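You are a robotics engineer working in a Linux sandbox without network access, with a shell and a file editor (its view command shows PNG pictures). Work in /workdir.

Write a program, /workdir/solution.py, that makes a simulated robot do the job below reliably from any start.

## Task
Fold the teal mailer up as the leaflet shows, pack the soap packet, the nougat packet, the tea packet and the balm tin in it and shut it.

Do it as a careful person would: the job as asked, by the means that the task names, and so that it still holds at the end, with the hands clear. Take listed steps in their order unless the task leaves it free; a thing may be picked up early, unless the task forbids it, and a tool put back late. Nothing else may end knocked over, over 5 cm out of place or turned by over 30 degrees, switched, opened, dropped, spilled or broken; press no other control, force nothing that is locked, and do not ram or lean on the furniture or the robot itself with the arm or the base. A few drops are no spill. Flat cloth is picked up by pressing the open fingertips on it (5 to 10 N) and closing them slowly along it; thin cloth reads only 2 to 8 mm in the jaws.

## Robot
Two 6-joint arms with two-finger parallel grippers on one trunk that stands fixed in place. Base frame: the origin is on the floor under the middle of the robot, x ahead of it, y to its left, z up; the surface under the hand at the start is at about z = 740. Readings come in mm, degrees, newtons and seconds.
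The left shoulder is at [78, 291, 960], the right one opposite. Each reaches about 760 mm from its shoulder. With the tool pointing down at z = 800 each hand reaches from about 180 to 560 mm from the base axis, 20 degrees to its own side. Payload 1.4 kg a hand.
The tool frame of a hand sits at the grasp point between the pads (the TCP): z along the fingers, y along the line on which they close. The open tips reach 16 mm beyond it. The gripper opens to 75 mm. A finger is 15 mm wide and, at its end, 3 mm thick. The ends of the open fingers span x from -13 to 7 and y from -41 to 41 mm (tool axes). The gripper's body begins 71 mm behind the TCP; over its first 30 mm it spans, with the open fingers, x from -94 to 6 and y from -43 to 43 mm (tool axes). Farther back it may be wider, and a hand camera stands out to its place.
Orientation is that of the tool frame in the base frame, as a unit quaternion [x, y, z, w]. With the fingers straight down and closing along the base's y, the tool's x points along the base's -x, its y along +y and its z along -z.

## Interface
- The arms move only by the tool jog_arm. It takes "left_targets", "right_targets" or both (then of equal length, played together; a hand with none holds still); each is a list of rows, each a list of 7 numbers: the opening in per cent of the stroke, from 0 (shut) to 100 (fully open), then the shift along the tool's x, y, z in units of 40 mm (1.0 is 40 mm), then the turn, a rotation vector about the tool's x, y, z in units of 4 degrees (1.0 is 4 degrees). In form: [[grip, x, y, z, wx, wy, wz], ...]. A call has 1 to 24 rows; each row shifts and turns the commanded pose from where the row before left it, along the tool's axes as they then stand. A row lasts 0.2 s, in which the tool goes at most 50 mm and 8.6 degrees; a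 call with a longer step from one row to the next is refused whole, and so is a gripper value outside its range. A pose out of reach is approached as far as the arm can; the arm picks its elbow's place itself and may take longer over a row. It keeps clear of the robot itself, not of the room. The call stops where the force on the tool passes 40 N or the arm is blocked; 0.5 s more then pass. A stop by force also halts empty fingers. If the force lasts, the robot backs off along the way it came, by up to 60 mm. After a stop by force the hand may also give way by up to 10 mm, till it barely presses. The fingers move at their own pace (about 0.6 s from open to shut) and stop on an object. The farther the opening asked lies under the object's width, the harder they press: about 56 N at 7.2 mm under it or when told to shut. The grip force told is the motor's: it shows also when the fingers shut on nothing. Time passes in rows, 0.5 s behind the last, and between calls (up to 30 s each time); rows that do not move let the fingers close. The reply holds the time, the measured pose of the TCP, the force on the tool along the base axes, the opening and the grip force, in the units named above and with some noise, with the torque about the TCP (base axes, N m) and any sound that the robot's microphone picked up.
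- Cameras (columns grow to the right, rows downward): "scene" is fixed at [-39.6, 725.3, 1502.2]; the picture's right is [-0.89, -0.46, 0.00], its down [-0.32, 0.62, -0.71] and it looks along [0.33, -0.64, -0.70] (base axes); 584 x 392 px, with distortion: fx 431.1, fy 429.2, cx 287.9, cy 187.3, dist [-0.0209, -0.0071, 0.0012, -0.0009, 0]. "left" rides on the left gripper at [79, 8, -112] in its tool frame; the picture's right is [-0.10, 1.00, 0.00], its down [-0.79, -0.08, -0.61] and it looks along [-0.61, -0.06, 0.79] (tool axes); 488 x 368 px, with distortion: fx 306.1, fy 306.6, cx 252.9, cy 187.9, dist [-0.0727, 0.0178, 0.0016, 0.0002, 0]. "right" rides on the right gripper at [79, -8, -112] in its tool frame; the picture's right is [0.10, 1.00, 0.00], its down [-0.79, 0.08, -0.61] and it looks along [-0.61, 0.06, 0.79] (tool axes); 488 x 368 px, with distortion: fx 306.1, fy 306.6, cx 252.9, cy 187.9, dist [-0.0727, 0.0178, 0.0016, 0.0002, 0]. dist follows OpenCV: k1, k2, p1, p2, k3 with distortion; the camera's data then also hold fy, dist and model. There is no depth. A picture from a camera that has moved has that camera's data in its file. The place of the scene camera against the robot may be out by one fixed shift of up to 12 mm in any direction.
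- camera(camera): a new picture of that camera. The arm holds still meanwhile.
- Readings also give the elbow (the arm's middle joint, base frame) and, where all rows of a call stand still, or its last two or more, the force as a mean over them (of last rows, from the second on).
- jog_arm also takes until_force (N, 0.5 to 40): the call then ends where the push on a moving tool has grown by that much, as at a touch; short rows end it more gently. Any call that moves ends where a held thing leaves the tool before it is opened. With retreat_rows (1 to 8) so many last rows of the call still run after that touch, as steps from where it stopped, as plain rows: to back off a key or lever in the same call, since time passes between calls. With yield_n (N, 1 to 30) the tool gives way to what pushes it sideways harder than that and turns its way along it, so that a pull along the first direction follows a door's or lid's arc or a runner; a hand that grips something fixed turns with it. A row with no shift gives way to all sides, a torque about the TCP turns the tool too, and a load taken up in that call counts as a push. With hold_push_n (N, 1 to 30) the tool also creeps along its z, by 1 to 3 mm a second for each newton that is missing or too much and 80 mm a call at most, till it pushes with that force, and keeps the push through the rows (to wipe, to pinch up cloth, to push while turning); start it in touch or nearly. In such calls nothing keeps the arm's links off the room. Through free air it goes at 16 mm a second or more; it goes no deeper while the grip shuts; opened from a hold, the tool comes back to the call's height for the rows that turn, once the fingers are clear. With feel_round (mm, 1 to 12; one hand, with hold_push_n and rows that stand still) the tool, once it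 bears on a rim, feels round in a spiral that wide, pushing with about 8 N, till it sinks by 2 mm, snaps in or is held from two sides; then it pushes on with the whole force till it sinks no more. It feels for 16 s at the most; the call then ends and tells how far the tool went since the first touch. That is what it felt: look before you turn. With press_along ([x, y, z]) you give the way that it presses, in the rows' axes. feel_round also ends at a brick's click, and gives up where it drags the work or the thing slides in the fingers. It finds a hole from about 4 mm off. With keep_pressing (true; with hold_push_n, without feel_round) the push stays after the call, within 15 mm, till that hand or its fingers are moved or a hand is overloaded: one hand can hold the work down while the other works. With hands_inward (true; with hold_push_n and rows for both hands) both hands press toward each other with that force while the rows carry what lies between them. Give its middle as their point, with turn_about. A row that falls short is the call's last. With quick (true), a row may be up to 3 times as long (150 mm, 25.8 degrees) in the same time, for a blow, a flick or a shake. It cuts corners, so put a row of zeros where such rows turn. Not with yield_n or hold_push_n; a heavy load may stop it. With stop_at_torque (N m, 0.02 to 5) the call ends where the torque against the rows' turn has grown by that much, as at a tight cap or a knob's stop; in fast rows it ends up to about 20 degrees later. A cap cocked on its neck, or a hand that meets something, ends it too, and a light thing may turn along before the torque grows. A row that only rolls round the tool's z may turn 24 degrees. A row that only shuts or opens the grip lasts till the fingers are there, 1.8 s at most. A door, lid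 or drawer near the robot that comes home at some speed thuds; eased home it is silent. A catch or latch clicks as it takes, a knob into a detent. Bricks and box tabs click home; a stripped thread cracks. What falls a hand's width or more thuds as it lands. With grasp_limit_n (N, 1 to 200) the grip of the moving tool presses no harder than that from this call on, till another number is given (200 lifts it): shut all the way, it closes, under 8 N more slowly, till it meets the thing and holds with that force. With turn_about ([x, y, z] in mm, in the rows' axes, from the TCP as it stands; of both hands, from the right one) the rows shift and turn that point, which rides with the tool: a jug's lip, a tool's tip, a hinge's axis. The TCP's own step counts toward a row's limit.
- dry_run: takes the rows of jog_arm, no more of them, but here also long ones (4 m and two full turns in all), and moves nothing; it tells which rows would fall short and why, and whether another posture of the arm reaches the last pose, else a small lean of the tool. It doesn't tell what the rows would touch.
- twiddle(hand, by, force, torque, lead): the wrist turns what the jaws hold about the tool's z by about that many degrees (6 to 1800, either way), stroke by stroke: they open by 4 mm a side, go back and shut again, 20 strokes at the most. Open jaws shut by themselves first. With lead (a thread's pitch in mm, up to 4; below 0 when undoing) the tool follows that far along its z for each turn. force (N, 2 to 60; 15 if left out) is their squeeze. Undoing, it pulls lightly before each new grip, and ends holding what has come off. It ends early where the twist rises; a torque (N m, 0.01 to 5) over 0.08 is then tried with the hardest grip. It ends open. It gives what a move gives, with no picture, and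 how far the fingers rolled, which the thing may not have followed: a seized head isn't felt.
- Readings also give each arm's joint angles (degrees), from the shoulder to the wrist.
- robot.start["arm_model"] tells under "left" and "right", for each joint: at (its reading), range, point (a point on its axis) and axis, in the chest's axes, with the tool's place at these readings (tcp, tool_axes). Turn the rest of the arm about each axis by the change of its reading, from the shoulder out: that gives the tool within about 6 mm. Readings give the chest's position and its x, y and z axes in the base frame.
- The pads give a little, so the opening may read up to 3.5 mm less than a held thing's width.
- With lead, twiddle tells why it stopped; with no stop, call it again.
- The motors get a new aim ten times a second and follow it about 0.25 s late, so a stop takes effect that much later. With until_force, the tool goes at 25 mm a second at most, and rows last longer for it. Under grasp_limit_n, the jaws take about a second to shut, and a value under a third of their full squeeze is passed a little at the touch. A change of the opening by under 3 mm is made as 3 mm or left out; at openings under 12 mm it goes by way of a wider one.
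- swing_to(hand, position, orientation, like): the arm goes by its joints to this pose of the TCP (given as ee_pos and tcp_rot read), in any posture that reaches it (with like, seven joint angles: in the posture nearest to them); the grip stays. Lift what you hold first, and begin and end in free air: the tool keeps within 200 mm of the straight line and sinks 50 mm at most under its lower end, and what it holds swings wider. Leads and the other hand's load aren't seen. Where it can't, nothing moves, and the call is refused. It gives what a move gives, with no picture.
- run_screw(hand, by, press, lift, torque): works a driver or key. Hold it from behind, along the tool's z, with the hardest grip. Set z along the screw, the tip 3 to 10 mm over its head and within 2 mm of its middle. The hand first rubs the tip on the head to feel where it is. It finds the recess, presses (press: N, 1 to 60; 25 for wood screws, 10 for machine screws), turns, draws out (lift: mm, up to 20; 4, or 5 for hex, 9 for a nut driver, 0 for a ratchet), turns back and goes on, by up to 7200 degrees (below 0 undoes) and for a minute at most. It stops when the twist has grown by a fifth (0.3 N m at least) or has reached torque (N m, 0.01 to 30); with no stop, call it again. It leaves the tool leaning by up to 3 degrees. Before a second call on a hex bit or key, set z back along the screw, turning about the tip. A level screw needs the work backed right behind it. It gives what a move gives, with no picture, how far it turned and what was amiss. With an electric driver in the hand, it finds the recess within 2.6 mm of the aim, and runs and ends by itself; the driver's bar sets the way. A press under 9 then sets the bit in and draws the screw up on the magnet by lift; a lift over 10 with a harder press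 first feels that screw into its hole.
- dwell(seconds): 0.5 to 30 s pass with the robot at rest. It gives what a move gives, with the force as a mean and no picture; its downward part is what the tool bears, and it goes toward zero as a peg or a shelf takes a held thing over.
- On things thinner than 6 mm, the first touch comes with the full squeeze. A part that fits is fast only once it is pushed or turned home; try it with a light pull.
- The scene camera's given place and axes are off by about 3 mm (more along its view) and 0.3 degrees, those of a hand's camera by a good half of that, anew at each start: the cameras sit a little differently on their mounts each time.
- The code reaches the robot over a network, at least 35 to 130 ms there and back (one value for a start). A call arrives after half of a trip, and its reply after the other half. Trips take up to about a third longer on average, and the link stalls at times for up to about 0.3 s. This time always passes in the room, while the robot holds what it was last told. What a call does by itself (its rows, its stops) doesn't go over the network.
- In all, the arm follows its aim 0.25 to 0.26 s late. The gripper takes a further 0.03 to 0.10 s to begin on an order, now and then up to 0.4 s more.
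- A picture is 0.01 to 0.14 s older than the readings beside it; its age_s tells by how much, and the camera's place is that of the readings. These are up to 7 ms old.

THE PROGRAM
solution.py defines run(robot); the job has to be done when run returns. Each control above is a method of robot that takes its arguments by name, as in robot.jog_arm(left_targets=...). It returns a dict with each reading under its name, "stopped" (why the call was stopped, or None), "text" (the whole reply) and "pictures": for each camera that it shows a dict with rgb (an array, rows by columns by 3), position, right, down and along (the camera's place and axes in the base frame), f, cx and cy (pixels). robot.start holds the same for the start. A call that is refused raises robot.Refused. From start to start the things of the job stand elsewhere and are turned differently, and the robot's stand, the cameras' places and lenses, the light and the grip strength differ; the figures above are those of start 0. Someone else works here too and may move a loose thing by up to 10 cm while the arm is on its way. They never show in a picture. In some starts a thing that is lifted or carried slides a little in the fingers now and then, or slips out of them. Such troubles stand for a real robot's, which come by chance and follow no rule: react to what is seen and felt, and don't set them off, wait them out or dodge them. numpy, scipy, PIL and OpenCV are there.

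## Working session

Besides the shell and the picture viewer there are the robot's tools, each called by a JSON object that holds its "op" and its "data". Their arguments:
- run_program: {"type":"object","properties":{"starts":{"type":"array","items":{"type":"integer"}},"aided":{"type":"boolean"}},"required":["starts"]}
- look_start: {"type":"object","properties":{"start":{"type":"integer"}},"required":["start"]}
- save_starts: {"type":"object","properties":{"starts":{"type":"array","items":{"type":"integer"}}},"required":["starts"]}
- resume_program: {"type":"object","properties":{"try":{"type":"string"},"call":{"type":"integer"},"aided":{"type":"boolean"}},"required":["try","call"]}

Start 0 reads:
time: 0.0
left_ee_pos: [299.6, 147.8, 1020.4]
left_tcp_rot: [-0.001, 1.0, -0.002, -0.002]
left_force: [0.3, 0.0, 0.1]
left_wrist_torque: [-0.01, 0.0, 0.01]
left_opening: 75.0
left_grasp_force: 0.0
left_joint angles: [28.0, 11.6, 0.0, 82.5, 85.9, 89.7, 28.1]
left_elbow: [125.1, 266.2, 1218.9]
right_ee_pos: [321.6, -87.2, 951.3]
right_tcp_rot: [-0.001, 1.0, 0.004, -0.002]
right_force: [-0.6, 0.4, -0.1]
right_wrist_torque: [0.01, 0.03, 0.0]
right_opening: 75.0
right_grasp_force: 0.1
right_joint angles: [34.7, 22.3, 0.0, 84.4, 73.3, 89.6, 34.6]
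right_elbow: [159.1, -231.9, 1203.8]
chest position: [0.0, -0.1, 960.0]
chest axes: [[1.0, 0.0, 0.0], [0.0, 1.0, 0.0], [0.0, 0.0, 1.0]]
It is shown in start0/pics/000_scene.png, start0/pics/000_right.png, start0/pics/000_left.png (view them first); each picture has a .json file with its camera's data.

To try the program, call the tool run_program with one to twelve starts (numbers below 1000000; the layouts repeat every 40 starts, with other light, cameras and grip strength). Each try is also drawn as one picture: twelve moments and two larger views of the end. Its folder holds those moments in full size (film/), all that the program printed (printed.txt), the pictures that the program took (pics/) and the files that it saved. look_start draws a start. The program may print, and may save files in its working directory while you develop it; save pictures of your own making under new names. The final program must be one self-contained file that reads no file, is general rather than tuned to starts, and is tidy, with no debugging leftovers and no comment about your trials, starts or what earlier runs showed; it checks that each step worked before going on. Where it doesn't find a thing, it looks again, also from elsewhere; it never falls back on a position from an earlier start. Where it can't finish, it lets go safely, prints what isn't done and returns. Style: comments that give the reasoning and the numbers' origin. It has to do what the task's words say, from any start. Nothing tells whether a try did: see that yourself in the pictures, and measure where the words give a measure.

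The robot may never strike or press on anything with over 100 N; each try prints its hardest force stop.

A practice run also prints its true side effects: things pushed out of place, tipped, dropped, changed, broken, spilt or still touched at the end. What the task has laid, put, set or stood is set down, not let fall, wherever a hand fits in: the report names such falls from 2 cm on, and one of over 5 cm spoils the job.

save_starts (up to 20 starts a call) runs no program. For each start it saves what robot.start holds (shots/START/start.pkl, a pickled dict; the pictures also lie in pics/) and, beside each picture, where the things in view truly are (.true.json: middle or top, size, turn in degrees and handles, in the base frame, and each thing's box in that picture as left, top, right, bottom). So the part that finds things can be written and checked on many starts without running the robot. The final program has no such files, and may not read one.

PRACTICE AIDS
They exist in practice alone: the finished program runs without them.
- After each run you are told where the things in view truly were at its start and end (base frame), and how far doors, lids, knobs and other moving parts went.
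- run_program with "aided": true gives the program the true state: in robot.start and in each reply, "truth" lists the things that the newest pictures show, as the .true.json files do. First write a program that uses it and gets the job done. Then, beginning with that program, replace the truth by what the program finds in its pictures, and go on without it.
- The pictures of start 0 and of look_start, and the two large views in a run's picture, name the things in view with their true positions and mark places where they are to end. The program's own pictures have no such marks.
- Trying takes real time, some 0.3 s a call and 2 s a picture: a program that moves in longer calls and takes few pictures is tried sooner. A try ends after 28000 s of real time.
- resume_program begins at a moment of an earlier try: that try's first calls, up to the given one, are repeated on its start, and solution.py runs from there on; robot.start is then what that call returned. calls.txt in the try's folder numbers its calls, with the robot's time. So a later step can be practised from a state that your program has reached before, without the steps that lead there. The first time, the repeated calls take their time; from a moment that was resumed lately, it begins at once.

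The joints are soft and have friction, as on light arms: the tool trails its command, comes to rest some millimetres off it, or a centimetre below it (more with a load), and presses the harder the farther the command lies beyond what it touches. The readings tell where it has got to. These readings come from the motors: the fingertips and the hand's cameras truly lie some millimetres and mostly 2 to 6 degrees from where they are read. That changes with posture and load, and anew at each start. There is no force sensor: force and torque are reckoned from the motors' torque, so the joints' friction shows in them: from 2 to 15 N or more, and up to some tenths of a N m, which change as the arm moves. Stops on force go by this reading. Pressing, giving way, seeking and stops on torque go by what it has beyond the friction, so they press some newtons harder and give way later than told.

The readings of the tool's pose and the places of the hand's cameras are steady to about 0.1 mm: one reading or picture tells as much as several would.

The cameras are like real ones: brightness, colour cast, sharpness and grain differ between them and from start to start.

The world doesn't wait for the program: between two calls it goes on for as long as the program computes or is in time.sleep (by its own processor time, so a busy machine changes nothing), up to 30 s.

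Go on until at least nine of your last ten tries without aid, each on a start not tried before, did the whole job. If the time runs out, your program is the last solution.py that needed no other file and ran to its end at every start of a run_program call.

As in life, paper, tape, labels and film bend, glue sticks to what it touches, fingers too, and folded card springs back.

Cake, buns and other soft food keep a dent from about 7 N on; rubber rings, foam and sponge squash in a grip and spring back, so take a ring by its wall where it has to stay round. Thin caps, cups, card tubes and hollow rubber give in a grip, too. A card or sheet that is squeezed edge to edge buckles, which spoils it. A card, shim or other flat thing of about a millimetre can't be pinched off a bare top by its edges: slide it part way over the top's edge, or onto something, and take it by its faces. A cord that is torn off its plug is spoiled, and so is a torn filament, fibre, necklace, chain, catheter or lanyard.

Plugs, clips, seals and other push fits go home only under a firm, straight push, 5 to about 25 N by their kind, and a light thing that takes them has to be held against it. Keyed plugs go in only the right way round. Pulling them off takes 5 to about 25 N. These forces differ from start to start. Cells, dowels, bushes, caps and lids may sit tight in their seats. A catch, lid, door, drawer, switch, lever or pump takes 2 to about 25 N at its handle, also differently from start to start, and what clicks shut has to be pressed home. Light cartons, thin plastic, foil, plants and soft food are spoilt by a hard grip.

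```bash
cd /workdir; ls -laR . | head -50; cat start0/pics/*.json; nproc; free -g; python3 -c "import cv2,scipy,numpy;print(cv2.__version__,scipy.__version__,numpy.__version__)"
```

```text
.:
total 16
drwxr-xr-x  4 agent agent 4096 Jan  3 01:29 .
drwxr-xr-x 22 root  root  4096 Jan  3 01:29 ..
drwxr-xr-x  2 agent agent 4096 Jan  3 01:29 pics
drwxr-xr-x  3 agent agent 4096 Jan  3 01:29 start0

./pics:
total 8
drwxr-xr-x 2 agent agent 4096 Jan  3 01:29 .
drwxr-xr-x 4 agent agent 4096 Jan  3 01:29 ..

./start0:
total 12
drwxr-xr-x 3 agent agent 4096 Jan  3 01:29 .
drwxr-xr-x 4 agent agent 4096 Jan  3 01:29 ..
drwxr-xr-x 2 agent agent 4096 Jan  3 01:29 pics

./start0/pics:
total 876
drwxr-xr-x 2 agent agent   4096 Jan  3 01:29 .
drwxr-xr-x 3 agent agent   4096 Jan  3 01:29 ..
-rw-r--r-- 1 agent agent    276 Jan  1  1970 000_left.json
-rw-r--r-- 1 agent agent 248592 Jan  1  1970 000_left.png
-rw-r--r-- 1 agent agent    272 Jan  1  1970 000_right.json
-rw-r--r-- 1 agent agent 250018 Jan  1  1970 000_right.png
-rw-r--r-- 1 agent agent    276 Jan  1  1970 000_scene.json
-rw-r--r-- 1 agent agent 369589 Jan  1  1970 000_scene.png
{"position": [220.3, 155.0, 1133.5], "right": [0.0957, 0.9954, -0.0044], "down": [0.7892, -0.0731, 0.6098], "along": [0.6066, -0.0619, -0.7926], "f": 306.1, "cx": 252.9, "cy": 187.9, "fy": 306.6, "dist": [-0.0727, 0.0178, 0.0016, 0.0002, 0], "model": "radial", "age_s": 0.044}{"position": [241.5, -95.1, 1063.7], "right": [-0.0993, 0.995, 0.0068], "down": [0.7886, 0.0745, 0.6103], "along": [0.6067, 0.066, -0.7921], "f": 306.1, "cx": 252.9, "cy": 187.9, "fy": 306.6, "dist": [-0.0727, 0.0178, 0.0016, 0.0002, 0], "model": "radial", "age_s": 0.028}{"position": [-39.6, 725.3, 1502.2], "right": [-0.8899, -0.4562, 0.0], "down": [-0.3189, 0.6221, -0.715], "along":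 [0.3262, -0.6363, -0.6991], "f": 431.1, "cx": 287.9, "cy": 187.3, "fy": 429.2, "dist": [-0.0209, -0.0071, 0.0012, -0.0009, 0], "model": "radial", "age_s": 0.045}2
               total        used        free      shared  buff/cache   available
Mem:               3           0           3           0           0           3
Swap:              0           0           0
4.12.0 1.16.1 2.3.5
```

View /workdir/start0/pics/000_scene.png

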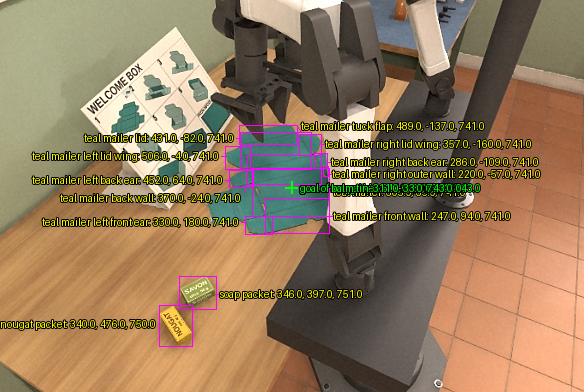

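View /workdir/start0/pics/000_right.png

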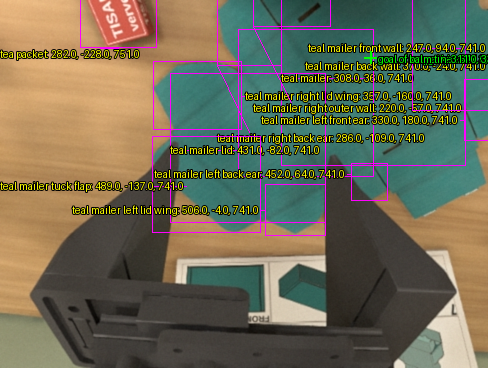

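View /workdir/start0/pics/000_left.png

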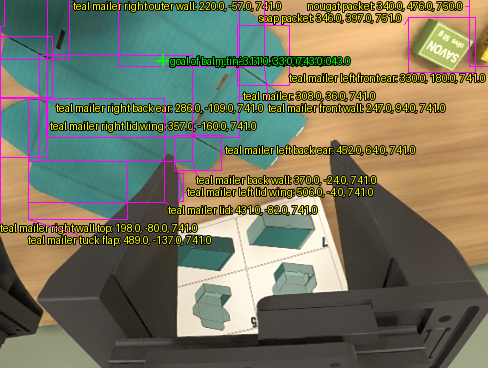

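{"op": "save_starts", "data": {"starts": [0,1,2,3,4,5,6,7,8,9,10,11,12,13,14,15,16,17,18,19]}}

```text
shots/0: start.pkl, pics/000_scene.true.json, pics/000_right.true.json, pics/000_left.true.json
shots/1: start.pkl, pics/000_scene.true.json, pics/000_right.true.json, pics/000_left.true.json
shots/2: start.pkl, pics/000_scene.true.json, pics/000_right.true.json, pics/000_left.true.json
shots/3: start.pkl, pics/000_scene.true.json, pics/000_right.true.json, pics/000_left.true.json
shots/4: start.pkl, pics/000_scene.true.json, pics/000_right.true.json, pics/000_left.true.json
shots/5: start.pkl, pics/000_scene.true.json, pics/000_right.true.json, pics/000_left.true.json
shots/6: start.pkl, pics/000_scene.true.json, pics/000_right.true.json, pics/000_left.true.json
shots/7: start.pkl, pics/000_scene.true.json, pics/000_right.true.json, pics/000_left.true.json
shots/8: start.pkl, pics/000_scene.true.json, pics/000_right.true.json, pics/000_left.true.json
shots/9: start.pkl, pics/000_scene.true.json, pics/000_right.true.json, pics/000_left.true.json
shots/10: start.pkl, pics/000_scene.true.json, pics/000_right.true.json, pics/000_left.true.json
shots/11: start.pkl, pics/000_scene.true.json, pics/000_right.true.json, pics/000_left.true.json
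shots/12: start.pkl, pics/000_scene.true.json, pics/000_right.true.json, pics/000_left.true.json
shots/13: start.pkl, pics/000_scene.true.json, pics/000_right.true.json, pics/000_left.true.json
shots/14: start.pkl, pics/000_scene.true.json, pics/000_right.true.json, pics/000_left.true.json
shots/15: start.pkl, pics/000_scene.true.json, pics/000_right.true.json, pics/000_left.true.json
shots/16: start.pkl, pics/000_scene.true.json, pics/000_right.true.json, pics/000_left.true.json
shots/17: start.pkl, pics/000_scene.true.json, pics/000_right.true.json, pics/000_left.true.json
shots/18: start.pkl, pics/000_scene.true.json, pics/000_right.true.json, pics/000_left.true.json
shots/19: start.pkl, pics/000_scene.true.json, pics/000_right.true.json, pics/000_left.true.json
```

```bash
cd /workdir; ls shots/0/pics; python3 -c "
import json,pickle
for c in ['scene']:
    d=json.load(open(f'shots/0/pics/000_{c}.true.json'))
    print(type(d))
    for t in (d if isinstance(d,list) else d.items()): print(t)
s=pickle.load(open('shots/0/start.pkl','rb'))
for k,v in s.items():
    if k!='pictures': print(k,':',v)
print({k:(v if k!='rgb' else v.shape) for k,v in s['pictures']['scene'].items()})
"
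```

```text
000_left.json
000_left.png
000_left.true.json
000_right.json
000_right.png
000_right.true.json
000_scene.json
000_scene.png
000_scene.true.json
<class 'dict'>
('time_s', 0.0)
('things', [{'name': 'teal mailer', 'centre': [308.0, 36.0, 741.0], 'size': [196.0, 113.0, 3.0], 'yaw': -134.0, 'tilt': 0, 'foot_top_z': [740.0, 743.0], 'box': [252, 168, 329, 216]}, {'name': 'soap packet', 'centre': [346.0, 397.0, 751.0], 'size': [58.0, 40.0, 22.0], 'yaw': -120.0, 'tilt': 0, 'foot_top_z': [740.0, 762.0], 'box': [179, 276, 216, 309]}, {'name': 'teal mailer inside', 'top': [311.0, 33.0, 743.0], 'size': [152.0, 86.0], 'yaw': -134.0}, {'name': 'nougat packet', 'centre': [340.0, 476.0, 750.0], 'size': [72.0, 30.0, 20.0], 'yaw': -24.0, 'tilt': 0, 'foot_top_z': [740.0, 760.0], 'box': [159, 305, 192, 346]}, {'name': 'tea packet', 'centre': [282.0, -228.0, 751.0], 'size': [60.0, 44.0, 22.0], 'yaw': -160.0, 'tilt': 0, 'foot_top_z': [740.0, 762.0]}, {'name': 'teal mailer right back ear', 'centre': [286.0, -109.0, 741.0], 'handles': [[270.0, -121.0, 741.0]], 'moves': 'turns', 'axis': [-0.72, 0.69, 0.0], 'pivot': [305.0, -93.0, 741.0], 'now': 0.0, 'shut_open': [90.0, 0.0], 'box': [314, 153, 327, 168]}, {'name': 'teal mailer right lid wing', 'centre': [357.0, -160.0, 741.0], 'handles': [[352.0, -183.0, 741.0]], 'moves': 'turns', 'axis': [-0.72, 0.69, 0.0], 'pivot': [370.0, -143.0, 741.0], 'now': 0.0, 'shut_open': [90.0, 0.0], 'box': [299, 134, 321, 155]}, {'name': 'teal mailer back wall', 'centre': [370.0, -24.0, 741.0], 'moves': 'turns', 'axis': [-0.69, -0.72, 0.0], 'pivot': [349.0, -3.0, 741.0], 'now': -0.0, 'shut_open': [90.0, 0.0], 'box': [247, 155, 321, 184]}, {'name': 'teal mailer lid', 'centre': [431.0, -82.0, 741.0], 'moves': 'turns', 'axis': [-0.69, -0.72, 0.0], 'pivot': [391.0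, -44.0, 741.0], 'now': -0.0, 'shut_open': [90.0, 0.0], 'box': [240, 132, 311, 169]}, {'name': 'teal mailer right outer wall', 'centre': [220.0, -57.0, 741.0], 'moves': 'turns', 'axis': [-0.72, 0.69, 0.0], 'pivot': [240.0, -35.0, 741.0], 'now': -0.0, 'shut_open': [90.0, 0.0], 'box': [323, 166, 328, 176]}, {'name': 'teal mailer right wall top', 'centre': [198.0, -80.0, 741.0], 'moves': 'turns', 'axis': [-0.72, 0.69, 0.0], 'pivot': [200.0, -77.0, 741.0], 'now': 0.0, 'shut_open': [90.0, 0.0]}, {'name': 'teal mailer tuck flap', 'centre': [489.0, -137.0, 741.0], 'handles': [[502.0, -149.0, 741.0]], 'moves': 'turns', 'axis': [-0.69, -0.72, 0.0], 'pivot': [470.0, -119.0, 741.0], 'now': -0.0, 'shut_open': [90.0, 0.0], 'box': [239, 125, 297, 144]}, {'name': 'teal mailer left front ear', 'centre': [330.0, 180.0, 741.0], 'handles': [[347.0, 192.0, 741.0]], 'moves': 'turns', 'axis': [0.72, -0.69, 0.0], 'pivot': [312.0, 164.0, 741.0], 'now': -0.0, 'shut_open': [90.0, 0.0], 'box': [245, 216, 272, 234]}, {'name': 'teal mailer front wall', 'centre': [247.0, 94.0, 741.0], 'moves': 'turns', 'axis': [0.69, 0.72, 0.0], 'pivot': [268.0, 75.0, 741.0], 'now': 0.0, 'shut_open': [90.0, 0.0], 'box': [265, 198, 329, 233]}, {'name': 'teal mailer left back ear', 'centre': [452.0, 64.0, 741.0], 'handles': [[463.0, 81.0, 741.0]], 'moves': 'turns', 'axis': [0.72, -0.69, 0.0], 'pivot': [436.0, 45.0, 741.0], 'now': 0.0, 'shut_open': [90.0, 0.0], 'box': [229, 170, 253, 187]}, {'name': 'teal mailer left lid wing', 'centre': [506.0, -4.0, 741.0], 'handles': [[528.0, 2.0, 741.0]], 'moves': 'turns', 'axis': [0.72, -0.69, 0.0], 'pivot': [490.0, -17.0, 741.0], 'now': 0.0, 'shut_open': [90.0, 0.0], 'box': [225, 146, 250, 169]}])
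stopped : None
text : time: 0.0
left_ee_pos: [299.6, 147.8, 1020.4]
left_tcp_rot: [-0.001, 1.0, -0.002, -0.002]
left_force: [0.3, 0.0, 0.1]
left_wrist_torque: [-0.01, 0.0, 0.01]
left_opening: 75.0
left_grasp_force: 0.0
left_joint angles: [28.0, 11.6, 0.0, 82.5, 85.9, 89.7, 28.1]
left_elbow: [125.1, 266.2, 1218.9]
right_ee_pos: [321.6, -87.2, 951.3]
right_tcp_rot: [-0.001, 1.0, 0.004, -0.002]
right_force: [-0.6, 0.4, -0.1]
right_wrist_torque: [0.01, 0.03, 0.0]
right_opening: 75.0
right_grasp_force: 0.1
right_joint angles: [34.7, 22.3, 0.0, 84.4, 73.3, 89.6, 34.6]
right_elbow: [159.1, -231.9, 1203.8]
chest position: [0.0, -0.1, 960.0]
chest axes: [[1.0, 0.0, 0.0], [0.0, 1.0, 0.0], [0.0, 0.0, 1.0]]
time : 0.0
left_ee_pos : [299.6, 147.8, 1020.4]
left_tcp_rot : [-0.001, 1.0, -0.002, -0.002]
left_force : [0.3, 0.0, 0.1]
left_wrist_torque : [-0.01, 0.0, 0.01]
left_opening : 75.0
left_grasp_force : 0.0
left_joint angles : [28.0, 11.6, 0.0, 82.5, 85.9, 89.7, 28.1]
left_elbow : [125.1, 266.2, 1218.9]
right_ee_pos : [321.6, -87.2, 951.3]
right_tcp_rot : [-0.001, 1.0, 0.004, -0.002]
right_force : [-0.6, 0.4, -0.1]
right_wrist_torque : [0.01, 0.03, 0.0]
right_opening : 75.0
right_grasp_force : 0.1
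right_joint angles : [34.7, 22.3, 0.0, 84.4, 73.3, 89.6, 34.6]
right_elbow : [159.1, -231.9, 1203.8]
chest position : [0.0, -0.1, 960.0]
chest axes : [[1.0, 0.0, 0.0], [0.0, 1.0, 0.0], [0.0, 0.0, 1.0]]
arm_model : {'left': {'at': [28.04, 11.65, 0.0, 82.52, 85.9, 89.69, 28.14], 'range': [[-148.0, 173.0], [-88.0, 118.0], [0.0, 0.0], [2.0, 175.0], [-88.0, 88.0], [2.0, 178.0], [-118.0, 118.0]], 'point': [[60.0, 300.0, -40.9], [77.6, 290.6, 0.0], [77.6, 290.6, 0.0], [124.7, 265.5, 258.6], [344.2, 148.6, 300.6], [379.0, 130.1, 226.5], [344.0, 148.5, 191.3]], 'axis': [[0.0, 0.0, -1.0], [0.4701, 0.8826, 0.0], [0.0, 0.0, 0.0], [0.4701, 0.8826, 0.0], [0.4701, 0.8826, 0.0], [0.8826, -0.4701, -0.0013], [0.0037, 0.0042, 1.0]], 'slides': [False, False, False, False, False, False, False], 'tcp': [299.5, 147.9, 60.5], 'tool_axes': [[-1.0, -0.0018, 0.0037], [-0.0018, 1.0, -0.0042], [-0.0037, -0.0042, -1.0]]}, 'right': {'at': [34.69, 22.31, 0.0, 84.37, 73.27, 89.59, 34.59], 'range': [[-148.0, 173.0], [-88.0, 118.0], [0.0, 0.0], [2.0, 175.0], [-88.0, 88.0], [2.0, 178.0], [-118.0, 118.0]], 'point': [[60.0, -300.0, -40.9], [76.4, -288.6, 0.0], [76.4, -288.6, 0.0], [158.8, -231.5, 244.2], [366.0, -88.2, 231.4], [398.5, -65.7, 157.4], [365.9, -87.9, 122.1]], 'axis': [[0.0, 0.0, 1.0], [-0.5692, 0.8222, 0.0], [0.0, 0.0, 0.0], [-0.5692, 0.8222, 0.0], [-0.5692, 0.8222, 0.0], [-0.8222, -0.5692, -0.0008], [-0.0034, 0.0063, -1.0]], 'slides': [False, False, False, False, False, False, False], 'tcp': [321.5, -87.2, -8.8], 'tool_axes': [[-1.0, -0.0018, 0.0034], [-0.0018, 1.0, 0.0063], [-0.0034, 0.0063, -1.0]]}}
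{'position': array([ -39.6,  725.3, 1502.2]), 'right': array([-0.8899, -0.4562,  0.    ]), 'down': array([-0.3189,  0.6221, -0.715 ]), 'along': array([ 0.3262, -0.6363, -0.6991]), 'f': 431.1, 'cx': 287.9, 'cy': 187.3, 'fy': 429.2, 'dist': array([-0.0209, -0.0071,  0.0012, -0.0009,  0.    ]), 'model': 'radial', 'age_s': 0.045, 'rgb': (392, 584, 3)}
```

```bash
cd /workdir; mkdir -p v; python3 -c "
import cv2,numpy as np
ims=[cv2.imread(f'shots/{i}/pics/000_scene.png') for i in range(20)]
print([i.shape for i in ims])
ims=[cv2.resize(i,(584,392)) for i in ims]
for k in range(2):
    cv2.imwrite(f'v/m{k}.png',np.vstack([np.hstack(ims[k*9+r*3:k*9+r*3+3]) for r in range(3)]))
cv2.imwrite('v/s0.png',cv2.resize(ims[0],None,fx=3,fy=3,interpolation=cv2.INTER_CUBIC))
"
```

```text
[(392, 584, 3), (392, 584, 3), (392, 584, 3), (392, 584, 3), (392, 584, 3), (392, 584, 3), (392, 584, 3), (392, 584, 3), (392, 584, 3), (392, 584, 3), (392, 584, 3), (392, 584, 3), (392, 584, 3), (392, 584, 3), (392, 584, 3), (392, 584, 3), (392, 584, 3), (392, 584, 3), (392, 584, 3), (392, 584, 3)]
```

View /workdir/v/m0.png

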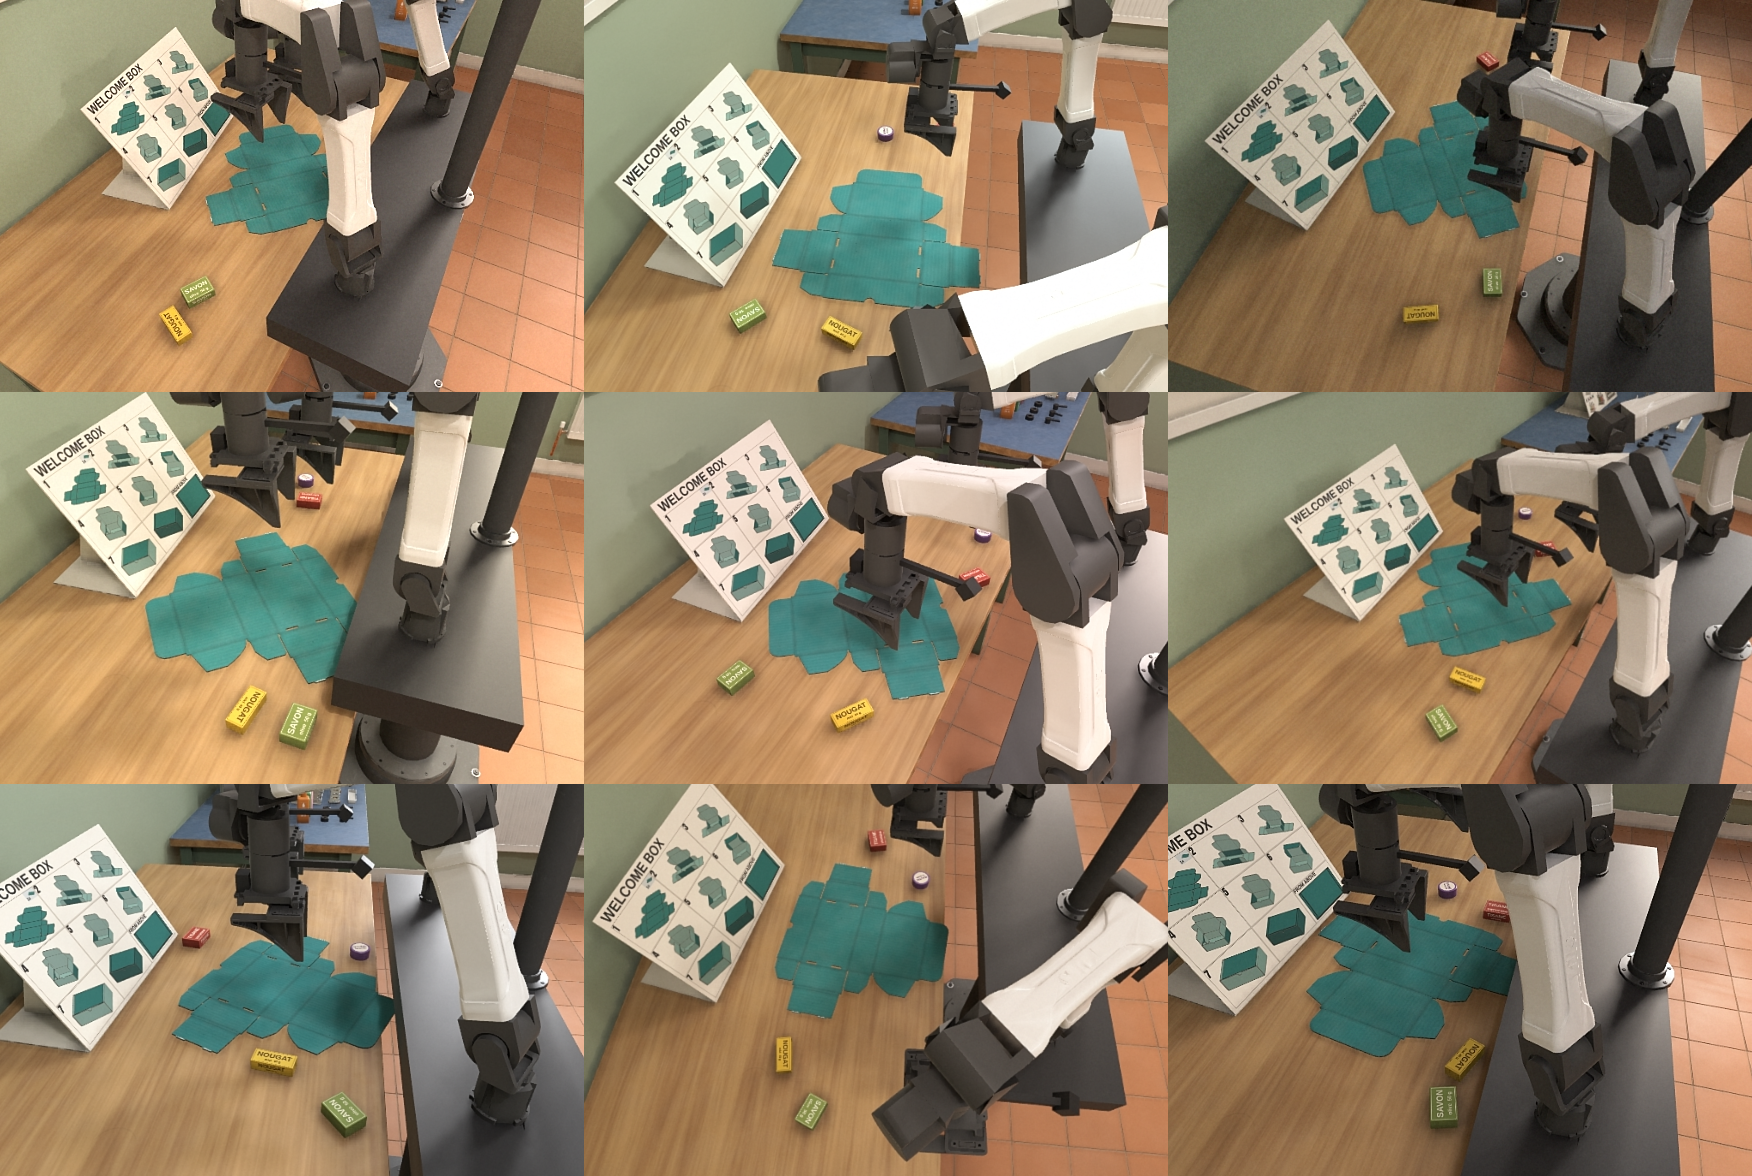

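View /workdir/v/s0.png

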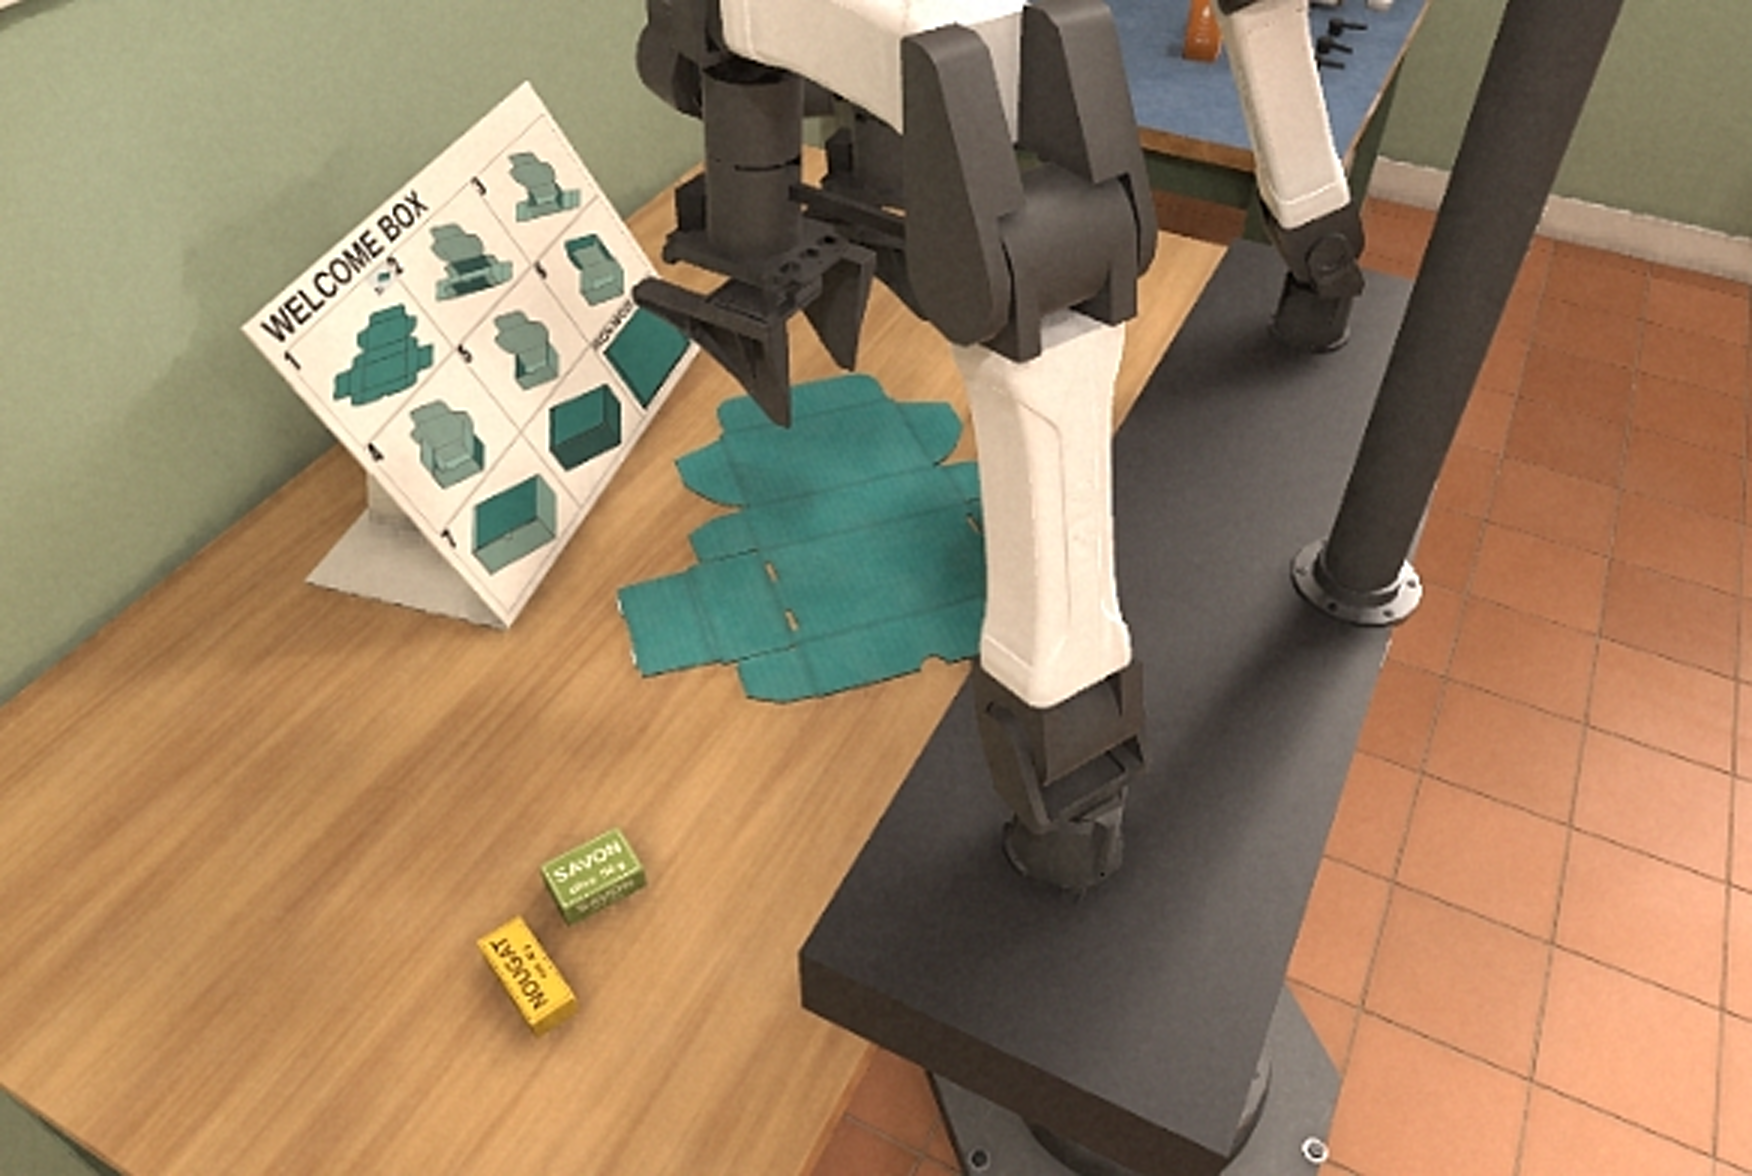

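```bash
cd /workdir; cat > tr.py <<'E'
import json,pickle,numpy as np
def truth(i):
    out={}
    for c in ['scene','left','right']:
        d=json.load(open(f'shots/{i}/pics/000_{c}.true.json'))
        for t in d['things']: out.setdefault(t['name'],t)
    return out
def start(i): return pickle.load(open(f'shots/{i}/start.pkl','rb'))
E
python3 -c "
from tr import *
for i in range(20):
    T=truth(i); s=start(i)
    m=T.get('teal mailer')
    print(i,m['centre'],m['size'],m['yaw'],T.get('teal mailer inside',{}).get('size'),[ (n[:4],T[n]['centre'][:2],T[n]['yaw']) for n in ['soap packet','nougat packet','tea packet','balm tin'] if n in T])
names=set()
for i in range(20): names|=set(truth(i))
print(names)
for i in [1,7]:
    T=truth(i)
    m=T['teal mailer']; a=np.radians(m['yaw']); R=np.array([[np.cos(a),-np.sin(a),0],[np.sin(a),np.cos(a),0],[0,0,1]]); c=np.array(m['centre'])
    for n,t in sorted(T.items()):
        f=lambda p: np.round(R.T@(np.array(p)-c),0).tolist()
        print(n,{k:(f(v) if k in('centre','pivot','top') else [f(h) for h in v] if k=='handles' else np.round(R.T@np.array(v),1).tolist() if k=='axis' else v) for k,v in t.items() if k not in('name','box','moves')})
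"
```

```text
0 [308.0, 36.0, 741.0] [196.0, 113.0, 3.0] -134.0 [152.0, 86.0] [('soap', [346.0, 397.0], -120.0), ('noug', [340.0, 476.0], -24.0), ('tea ', [282.0, -228.0], -160.0)]
1 [455.0, -31.0, 741.0] [196.0, 113.0, 3.0] -176.0 [152.0, 86.0] [('soap', [672.0, 163.0], 48.0), ('noug', [485.0, 163.0], 162.0), ('tea ', [357.0, -493.0], -107.0), ('balm', [510.0, -445.0], -77.0)]
2 [465.0, -70.0, 741.0] [196.0, 113.0, 3.0] -57.0 [152.0, 86.0] [('soap', [334.0, 243.0], -74.0), ('noug', [462.0, 351.0], 20.0), ('tea ', [510.0, -453.0], -39.0), ('balm', [419.0, -382.0], -88.0)]
3 [314.0, 166.0, 741.0] [196.0, 113.0, 3.0] -51.0 [152.0, 86.0] [('soap', [204.0, 453.0], -92.0), ('noug', [289.0, 451.0], 81.0), ('tea ', [377.0, -189.0], 7.0), ('balm', [417.0, -291.0], 146.0)]
4 [462.0, -21.0, 741.0] [196.0, 113.0, 3.0] -52.0 [152.0, 86.0] [('soap', [653.0, 287.0], 80.0), ('noug', [416.0, 253.0], -124.0), ('tea ', [339.0, -196.0], 57.0), ('balm', [375.0, -375.0], -1.0)]
5 [451.0, 113.0, 741.0] [196.0, 113.0, 3.0] -127.0 [152.0, 86.0] [('soap', [363.0, 427.0], 158.0), ('noug', [375.0, 316.0], -169.0), ('tea ', [433.0, -187.0], -136.0), ('balm', [568.0, -321.0], 52.0)]
6 [422.0, -94.0, 741.0] [196.0, 113.0, 3.0] 67.0 [152.0, 86.0] [('soap', [245.0, 244.0], -50.0), ('noug', [361.0, 147.0], 171.0), ('tea ', [600.0, -247.0], -100.0), ('balm', [218.0, -227.0], -167.0)]
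7 [501.0, 51.0, 741.0] [196.0, 113.0, 3.0] 84.0 [152.0, 86.0] [('soap', [486.0, 477.0], 68.0), ('noug', [561.0, 369.0], 100.0), ('tea ', [422.0, -259.0], -77.0), ('balm', [296.0, -128.0], 29.0)]
8 [376.0, -87.0, 741.0] [196.0, 113.0, 3.0] -10.0 [152.0, 86.0] [('soap', [225.0, 265.0], -72.0), ('noug', [215.0, 170.0], 69.0), ('tea ', [242.0, -246.0], 179.0), ('balm', [375.0, -298.0], 119.0)]
9 [437.0, -33.0, 741.0] [196.0, 113.0, 3.0] 172.0 [152.0, 86.0] [('soap', [334.0, 243.0], -110.0), ('noug', [239.0, 145.0], 124.0), ('tea ', [340.0, -400.0], 10.0), ('balm', [507.0, -381.0], 95.0)]
10 [303.0, -163.0, 741.0] [196.0, 113.0, 3.0] -14.0 [152.0, 86.0] [('soap', [193.0, 130.0], 75.0), ('noug', [292.0, 197.0], 173.0), ('tea ', [235.0, -547.0], -50.0), ('balm', [463.0, -475.0], 91.0)]
11 [408.0, 15.0, 741.0] [196.0, 113.0, 3.0] -169.0 [152.0, 86.0] [('soap', [311.0, 223.0], 16.0), ('noug', [434.0, 221.0], 96.0), ('tea ', [304.0, -332.0], -11.0), ('balm', [568.0, -292.0], 71.0)]
12 [447.0, -105.0, 741.0] [196.0, 113.0, 3.0] -127.0 [152.0, 86.0] [('soap', [537.0, 264.0], -54.0), ('noug', [470.0, 169.0], -176.0), ('tea ', [451.0, -446.0], -11.0), ('balm', [629.0, -423.0], -66.0)]
13 [409.0, -154.0, 741.0] [196.0, 113.0, 3.0] 32.0 [152.0, 86.0] [('soap', [369.0, 302.0], 11.0), ('noug', [492.0, 212.0], 119.0), ('tea ', [473.0, -366.0], -78.0), ('balm', [642.0, -396.0], -76.0)]
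14 [533.0, 69.0, 741.0] [196.0, 113.0, 3.0] 144.0 [152.0, 86.0] [('soap', [468.0, 360.0], 99.0), ('noug', [573.0, 332.0], 177.0), ('tea ', [507.0, -373.0], -122.0), ('balm', [403.0, -327.0], -47.0)]
15 [333.0, -41.0, 741.0] [196.0, 113.0, 3.0] -85.0 [152.0, 86.0] [('soap', [413.0, 387.0], -46.0), ('noug', [245.0, 243.0], 126.0), ('tea ', [601.0, -251.0], -11.0), ('balm', [394.0, -432.0], 116.0)]
16 [542.0, 43.0, 741.0] [196.0, 113.0, 3.0] 123.0 [152.0, 86.0] [('soap', [366.0, 336.0], -91.0), ('noug', [264.0, 162.0], 93.0), ('tea ', [431.0, -315.0], 120.0), ('balm', [330.0, -321.0], 61.0)]
17 [342.0, -65.0, 741.0] [196.0, 113.0, 3.0] 116.0 [152.0, 86.0] [('soap', [339.0, 262.0], -24.0), ('noug', [424.0, 199.0], -179.0), ('tea ', [214.0, -395.0], 169.0), ('balm', [321.0, -385.0], -153.0)]
18 [470.0, 43.0, 741.0] [196.0, 113.0, 3.0] -113.0 [152.0, 86.0] [('soap', [432.0, 327.0], 75.0), ('noug', [548.0, 322.0], 137.0), ('tea ', [640.0, -392.0], -59.0), ('balm', [469.0, -277.0], 93.0)]
19 [573.0, -69.0, 741.0] [196.0, 113.0, 3.0] 95.0 [152.0, 86.0] [('soap', [393.0, 291.0], 3.0), ('noug', [435.0, 185.0], 169.0), ('tea ', [505.0, -401.0], -179.0), ('balm', [421.0, -288.0], 8.0)]
{'teal mailer left front ear', 'soap packet', 'nougat packet', 'teal mailer right lid wing', 'teal mailer left wall top', 'teal mailer inside', 'teal mailer back wall', 'teal mailer right wall top', 'teal mailer left outer wall', 'teal mailer', 'teal mailer left inner wall', 'teal mailer left lid wing', 'tea packet', 'teal mailer front wall', 'teal mailer lid', 'balm tin', 'teal mailer left back ear', 'teal mailer right inner wall', 'teal mailer tuck flap', 'teal mailer right back ear', 'teal mailer right front ear', 'teal mailer right outer wall'}
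balm tin {'centre': [-26.0, 417.0, 10.0], 'size': [45.0, 45.0, 22.0], 'yaw': -77.0, 'tilt': 0, 'foot_top_z': [740.0, 762.0]}
nougat packet {'centre': [-43.0, -191.0, 9.0], 'size': [72.0, 30.0, 20.0], 'yaw': 162.0, 'tilt': 0, 'foot_top_z': [740.0, 760.0]}
soap packet {'centre': [-230.0, -178.0, 10.0], 'size': [58.0, 40.0, 22.0], 'yaw': 48.0, 'tilt': 0, 'foot_top_z': [740.0, 762.0]}
tea packet {'centre': [130.0, 454.0, 10.0], 'size': [60.0, 44.0, 22.0], 'yaw': -107.0, 'tilt': 0, 'foot_top_z': [740.0, 762.0]}
teal mailer {'centre': [0.0, 0.0, 0.0], 'size': [196.0, 113.0, 3.0], 'yaw': -176.0, 'tilt': 0, 'foot_top_z': [740.0, 743.0]}
teal mailer back wall {'centre': [1.0, 85.0, 0.0], 'axis': [1.0, -0.0, 0.0], 'pivot': [-0.0, 56.0, 0.0], 'now': -0.0, 'shut_open': [90.0, 0.0]}
teal mailer inside {'top': [0.0, 4.0, 2.0], 'size': [152.0, 86.0], 'yaw': -176.0}
teal mailer left lid wing {'centre': [-107.0, 171.0, 0.0], 'handles': [[-127.0, 183.0, 0.0]], 'axis': [0.0, 1.0, 0.0], 'pivot': [-85.0, 168.0, 0.0], 'now': 0.0, 'shut_open': [90.0, 0.0]}
teal mailer lid {'centre': [1.0, 169.0, 0.0], 'axis': [1.0, -0.0, 0.0], 'pivot': [1.0, 114.0, 0.0], 'now': -0.0, 'shut_open': [90.0, 0.0]}
teal mailer right back ear {'centre': [120.0, 83.0, 0.0], 'handles': [[140.0, 78.0, 0.0]], 'axis': [-0.0, -1.0, 0.0], 'pivot': [95.0, 86.0, 0.0], 'now': 0.0, 'shut_open': [90.0, 0.0]}
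teal mailer right front ear {'centre': [119.0, -86.0, 0.0], 'handles': [[139.0, -82.0, 0.0]], 'axis': [-0.0, -1.0, 0.0], 'pivot': [94.0, -88.0, 0.0], 'now': -0.0, 'shut_open': [90.0, 0.0]}
teal mailer right inner wall {'centre': [191.0, -2.0, 0.0], 'handles': [[212.0, -2.0, 0.0]], 'axis': [-0.0, -1.0, 0.0], 'pivot': [163.0, -1.0, 0.0], 'now': -0.0, 'shut_open': [90.0, 0.0]}
teal mailer right lid wing {'centre': [109.0, 169.0, 0.0], 'handles': [[129.0, 180.0, 0.0]], 'axis': [-0.0, -1.0, 0.0], 'pivot': [88.0, 167.0, 0.0], 'now': 0.0, 'shut_open': [90.0, 0.0]}
teal mailer right outer wall {'centre': [127.0, -1.0, 0.0], 'axis': [-0.0, -1.0, 0.0], 'pivot': [98.0, -1.0, 0.0], 'now': -0.0, 'shut_open': [90.0, 0.0]}
teal mailer right wall top {'centre': [159.0, -1.0, 0.0], 'axis': [-0.0, -1.0, 0.0], 'pivot': [156.0, -2.0, 0.0], 'now': -0.0, 'shut_open': [90.0, 0.0]}
teal mailer tuck flap {'centre': [2.0, 249.0, 0.0], 'handles': [[2.0, 267.0, 0.0]], 'axis': [1.0, -0.0, 0.0], 'pivot': [2.0, 223.0, 0.0], 'now': -0.0, 'shut_open': [90.0, 0.0]}
balm tin {'centre': [-199.0, 185.0, 10.0], 'size': [45.0, 45.0, 22.0], 'yaw': 29.0, 'tilt': 0, 'foot_top_z': [740.0, 762.0]}
nougat packet {'centre': [323.0, -26.0, 9.0], 'size': [72.0, 30.0, 20.0], 'yaw': 100.0, 'tilt': 0, 'foot_top_z': [740.0, 760.0]}
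soap packet {'centre': [422.0, 59.0, 10.0], 'size': [58.0, 40.0, 22.0], 'yaw': 68.0, 'tilt': 0, 'foot_top_z': [740.0, 762.0]}
tea packet {'centre': [-317.0, 46.0, 10.0], 'size': [60.0, 44.0, 22.0], 'yaw': -77.0, 'tilt': 0, 'foot_top_z': [740.0, 762.0]}
teal mailer {'centre': [0.0, 0.0, 0.0], 'size': [196.0, 113.0, 3.0], 'yaw': 84.0, 'tilt': 0, 'foot_top_z': [740.0, 743.0]}
teal mailer back wall {'centre': [0.0, 85.0, 0.0], 'axis': [1.0, -0.0, 0.0], 'pivot': [0.0, 56.0, 0.0], 'now': -0.0, 'shut_open': [90.0, 0.0]}
teal mailer inside {'top': [-0.0, 4.0, 2.0], 'size': [152.0, 86.0], 'yaw': 84.0}
teal mailer left back ear {'centre': [-120.0, 85.0, 0.0], 'handles': [[-139.0, 81.0, 0.0]], 'axis': [0.0, 1.0, 0.0], 'pivot': [-95.0, 87.0, 0.0], 'now': 0.0, 'shut_open': [90.0, 0.0]}
teal mailer left inner wall {'centre': [-192.0, 1.0, 0.0], 'handles': [[-212.0, 2.0, 0.0]], 'axis': [0.0, 1.0, 0.0], 'pivot': [-163.0, 1.0, 0.0], 'now': 0.0, 'shut_open': [90.0, 0.0]}
teal mailer left lid wing {'centre': [-107.0, 171.0, 0.0], 'handles': [[-127.0, 183.0, 0.0]], 'axis': [0.0, 1.0, 0.0], 'pivot': [-86.0, 168.0, 0.0], 'now': 0.0, 'shut_open': [90.0, 0.0]}
teal mailer left outer wall {'centre': [-128.0, 1.0, 0.0], 'axis': [0.0, 1.0, 0.0], 'pivot': [-99.0, 1.0, 0.0], 'now': -0.0, 'shut_open': [90.0, 0.0]}
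teal mailer left wall top {'centre': [-160.0, 1.0, 0.0], 'axis': [0.0, 1.0, 0.0], 'pivot': [-156.0, 1.0, 0.0], 'now': 0.0, 'shut_open': [90.0, 0.0]}
teal mailer lid {'centre': [1.0, 169.0, 0.0], 'axis': [1.0, -0.0, 0.0], 'pivot': [1.0, 114.0, 0.0], 'now': -0.0, 'shut_open': [90.0, 0.0]}
teal mailer right back ear {'centre': [120.0, 83.0, 0.0], 'handles': [[140.0, 79.0, 0.0]], 'axis': [-0.0, -1.0, 0.0], 'pivot': [96.0, 85.0, 0.0], 'now': 0.0, 'shut_open': [90.0, 0.0]}
teal mailer right lid wing {'centre': [110.0, 169.0, 0.0], 'handles': [[130.0, 181.0, 0.0]], 'axis': [-0.0, -1.0, 0.0], 'pivot': [88.0, 166.0, 0.0], 'now': 0.0, 'shut_open': [90.0, 0.0]}
teal mailer tuck flap {'centre': [2.0, 250.0, 0.0], 'handles': [[2.0, 267.0, 0.0]], 'axis': [1.0, -0.0, 0.0], 'pivot': [2.0, 223.0, 0.0], 'now': -0.0, 'shut_open': [90.0, 0.0]}
```

```bash
cd /workdir; cat > solution.py <<'E'
import numpy as np, os, sys, time
from scipy.spatial.transform import Rotation as Rot
def run(robot):
    print(os.getcwd(), sys.version, [m for m in dir(robot) if not m.startswith('_')])
    s=robot.start
    print(s.keys())
    r=robot.jog_arm(right_targets=[[100,0,0,-0.5,0,0,0]]*2)
    print(r.keys(), list(r['pictures'].keys()))
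    print(r['text'])
    for k in range(3):
        r=robot.jog_arm(right_targets=[[100,0,0,0,0,0,0]])
        print(r['time'],r['right_ee_pos'],r['right_tcp_rot'])
    for k in range(10):
        r=robot.jog_arm(right_targets=[[100,0,0,0.05,0,0,0]])
        print(r['time'],r['right_ee_pos'],r['right_tcp_rot'],r['right_force'])
    r=robot.dry_run(right_targets=[[100,-3,0,0,0,10,0]])
    print(r)
    r=robot.camera(camera='right')
    print(r.keys(),r['text'])
    print(r.get('truth'))
E
```

```text
(no output)
```

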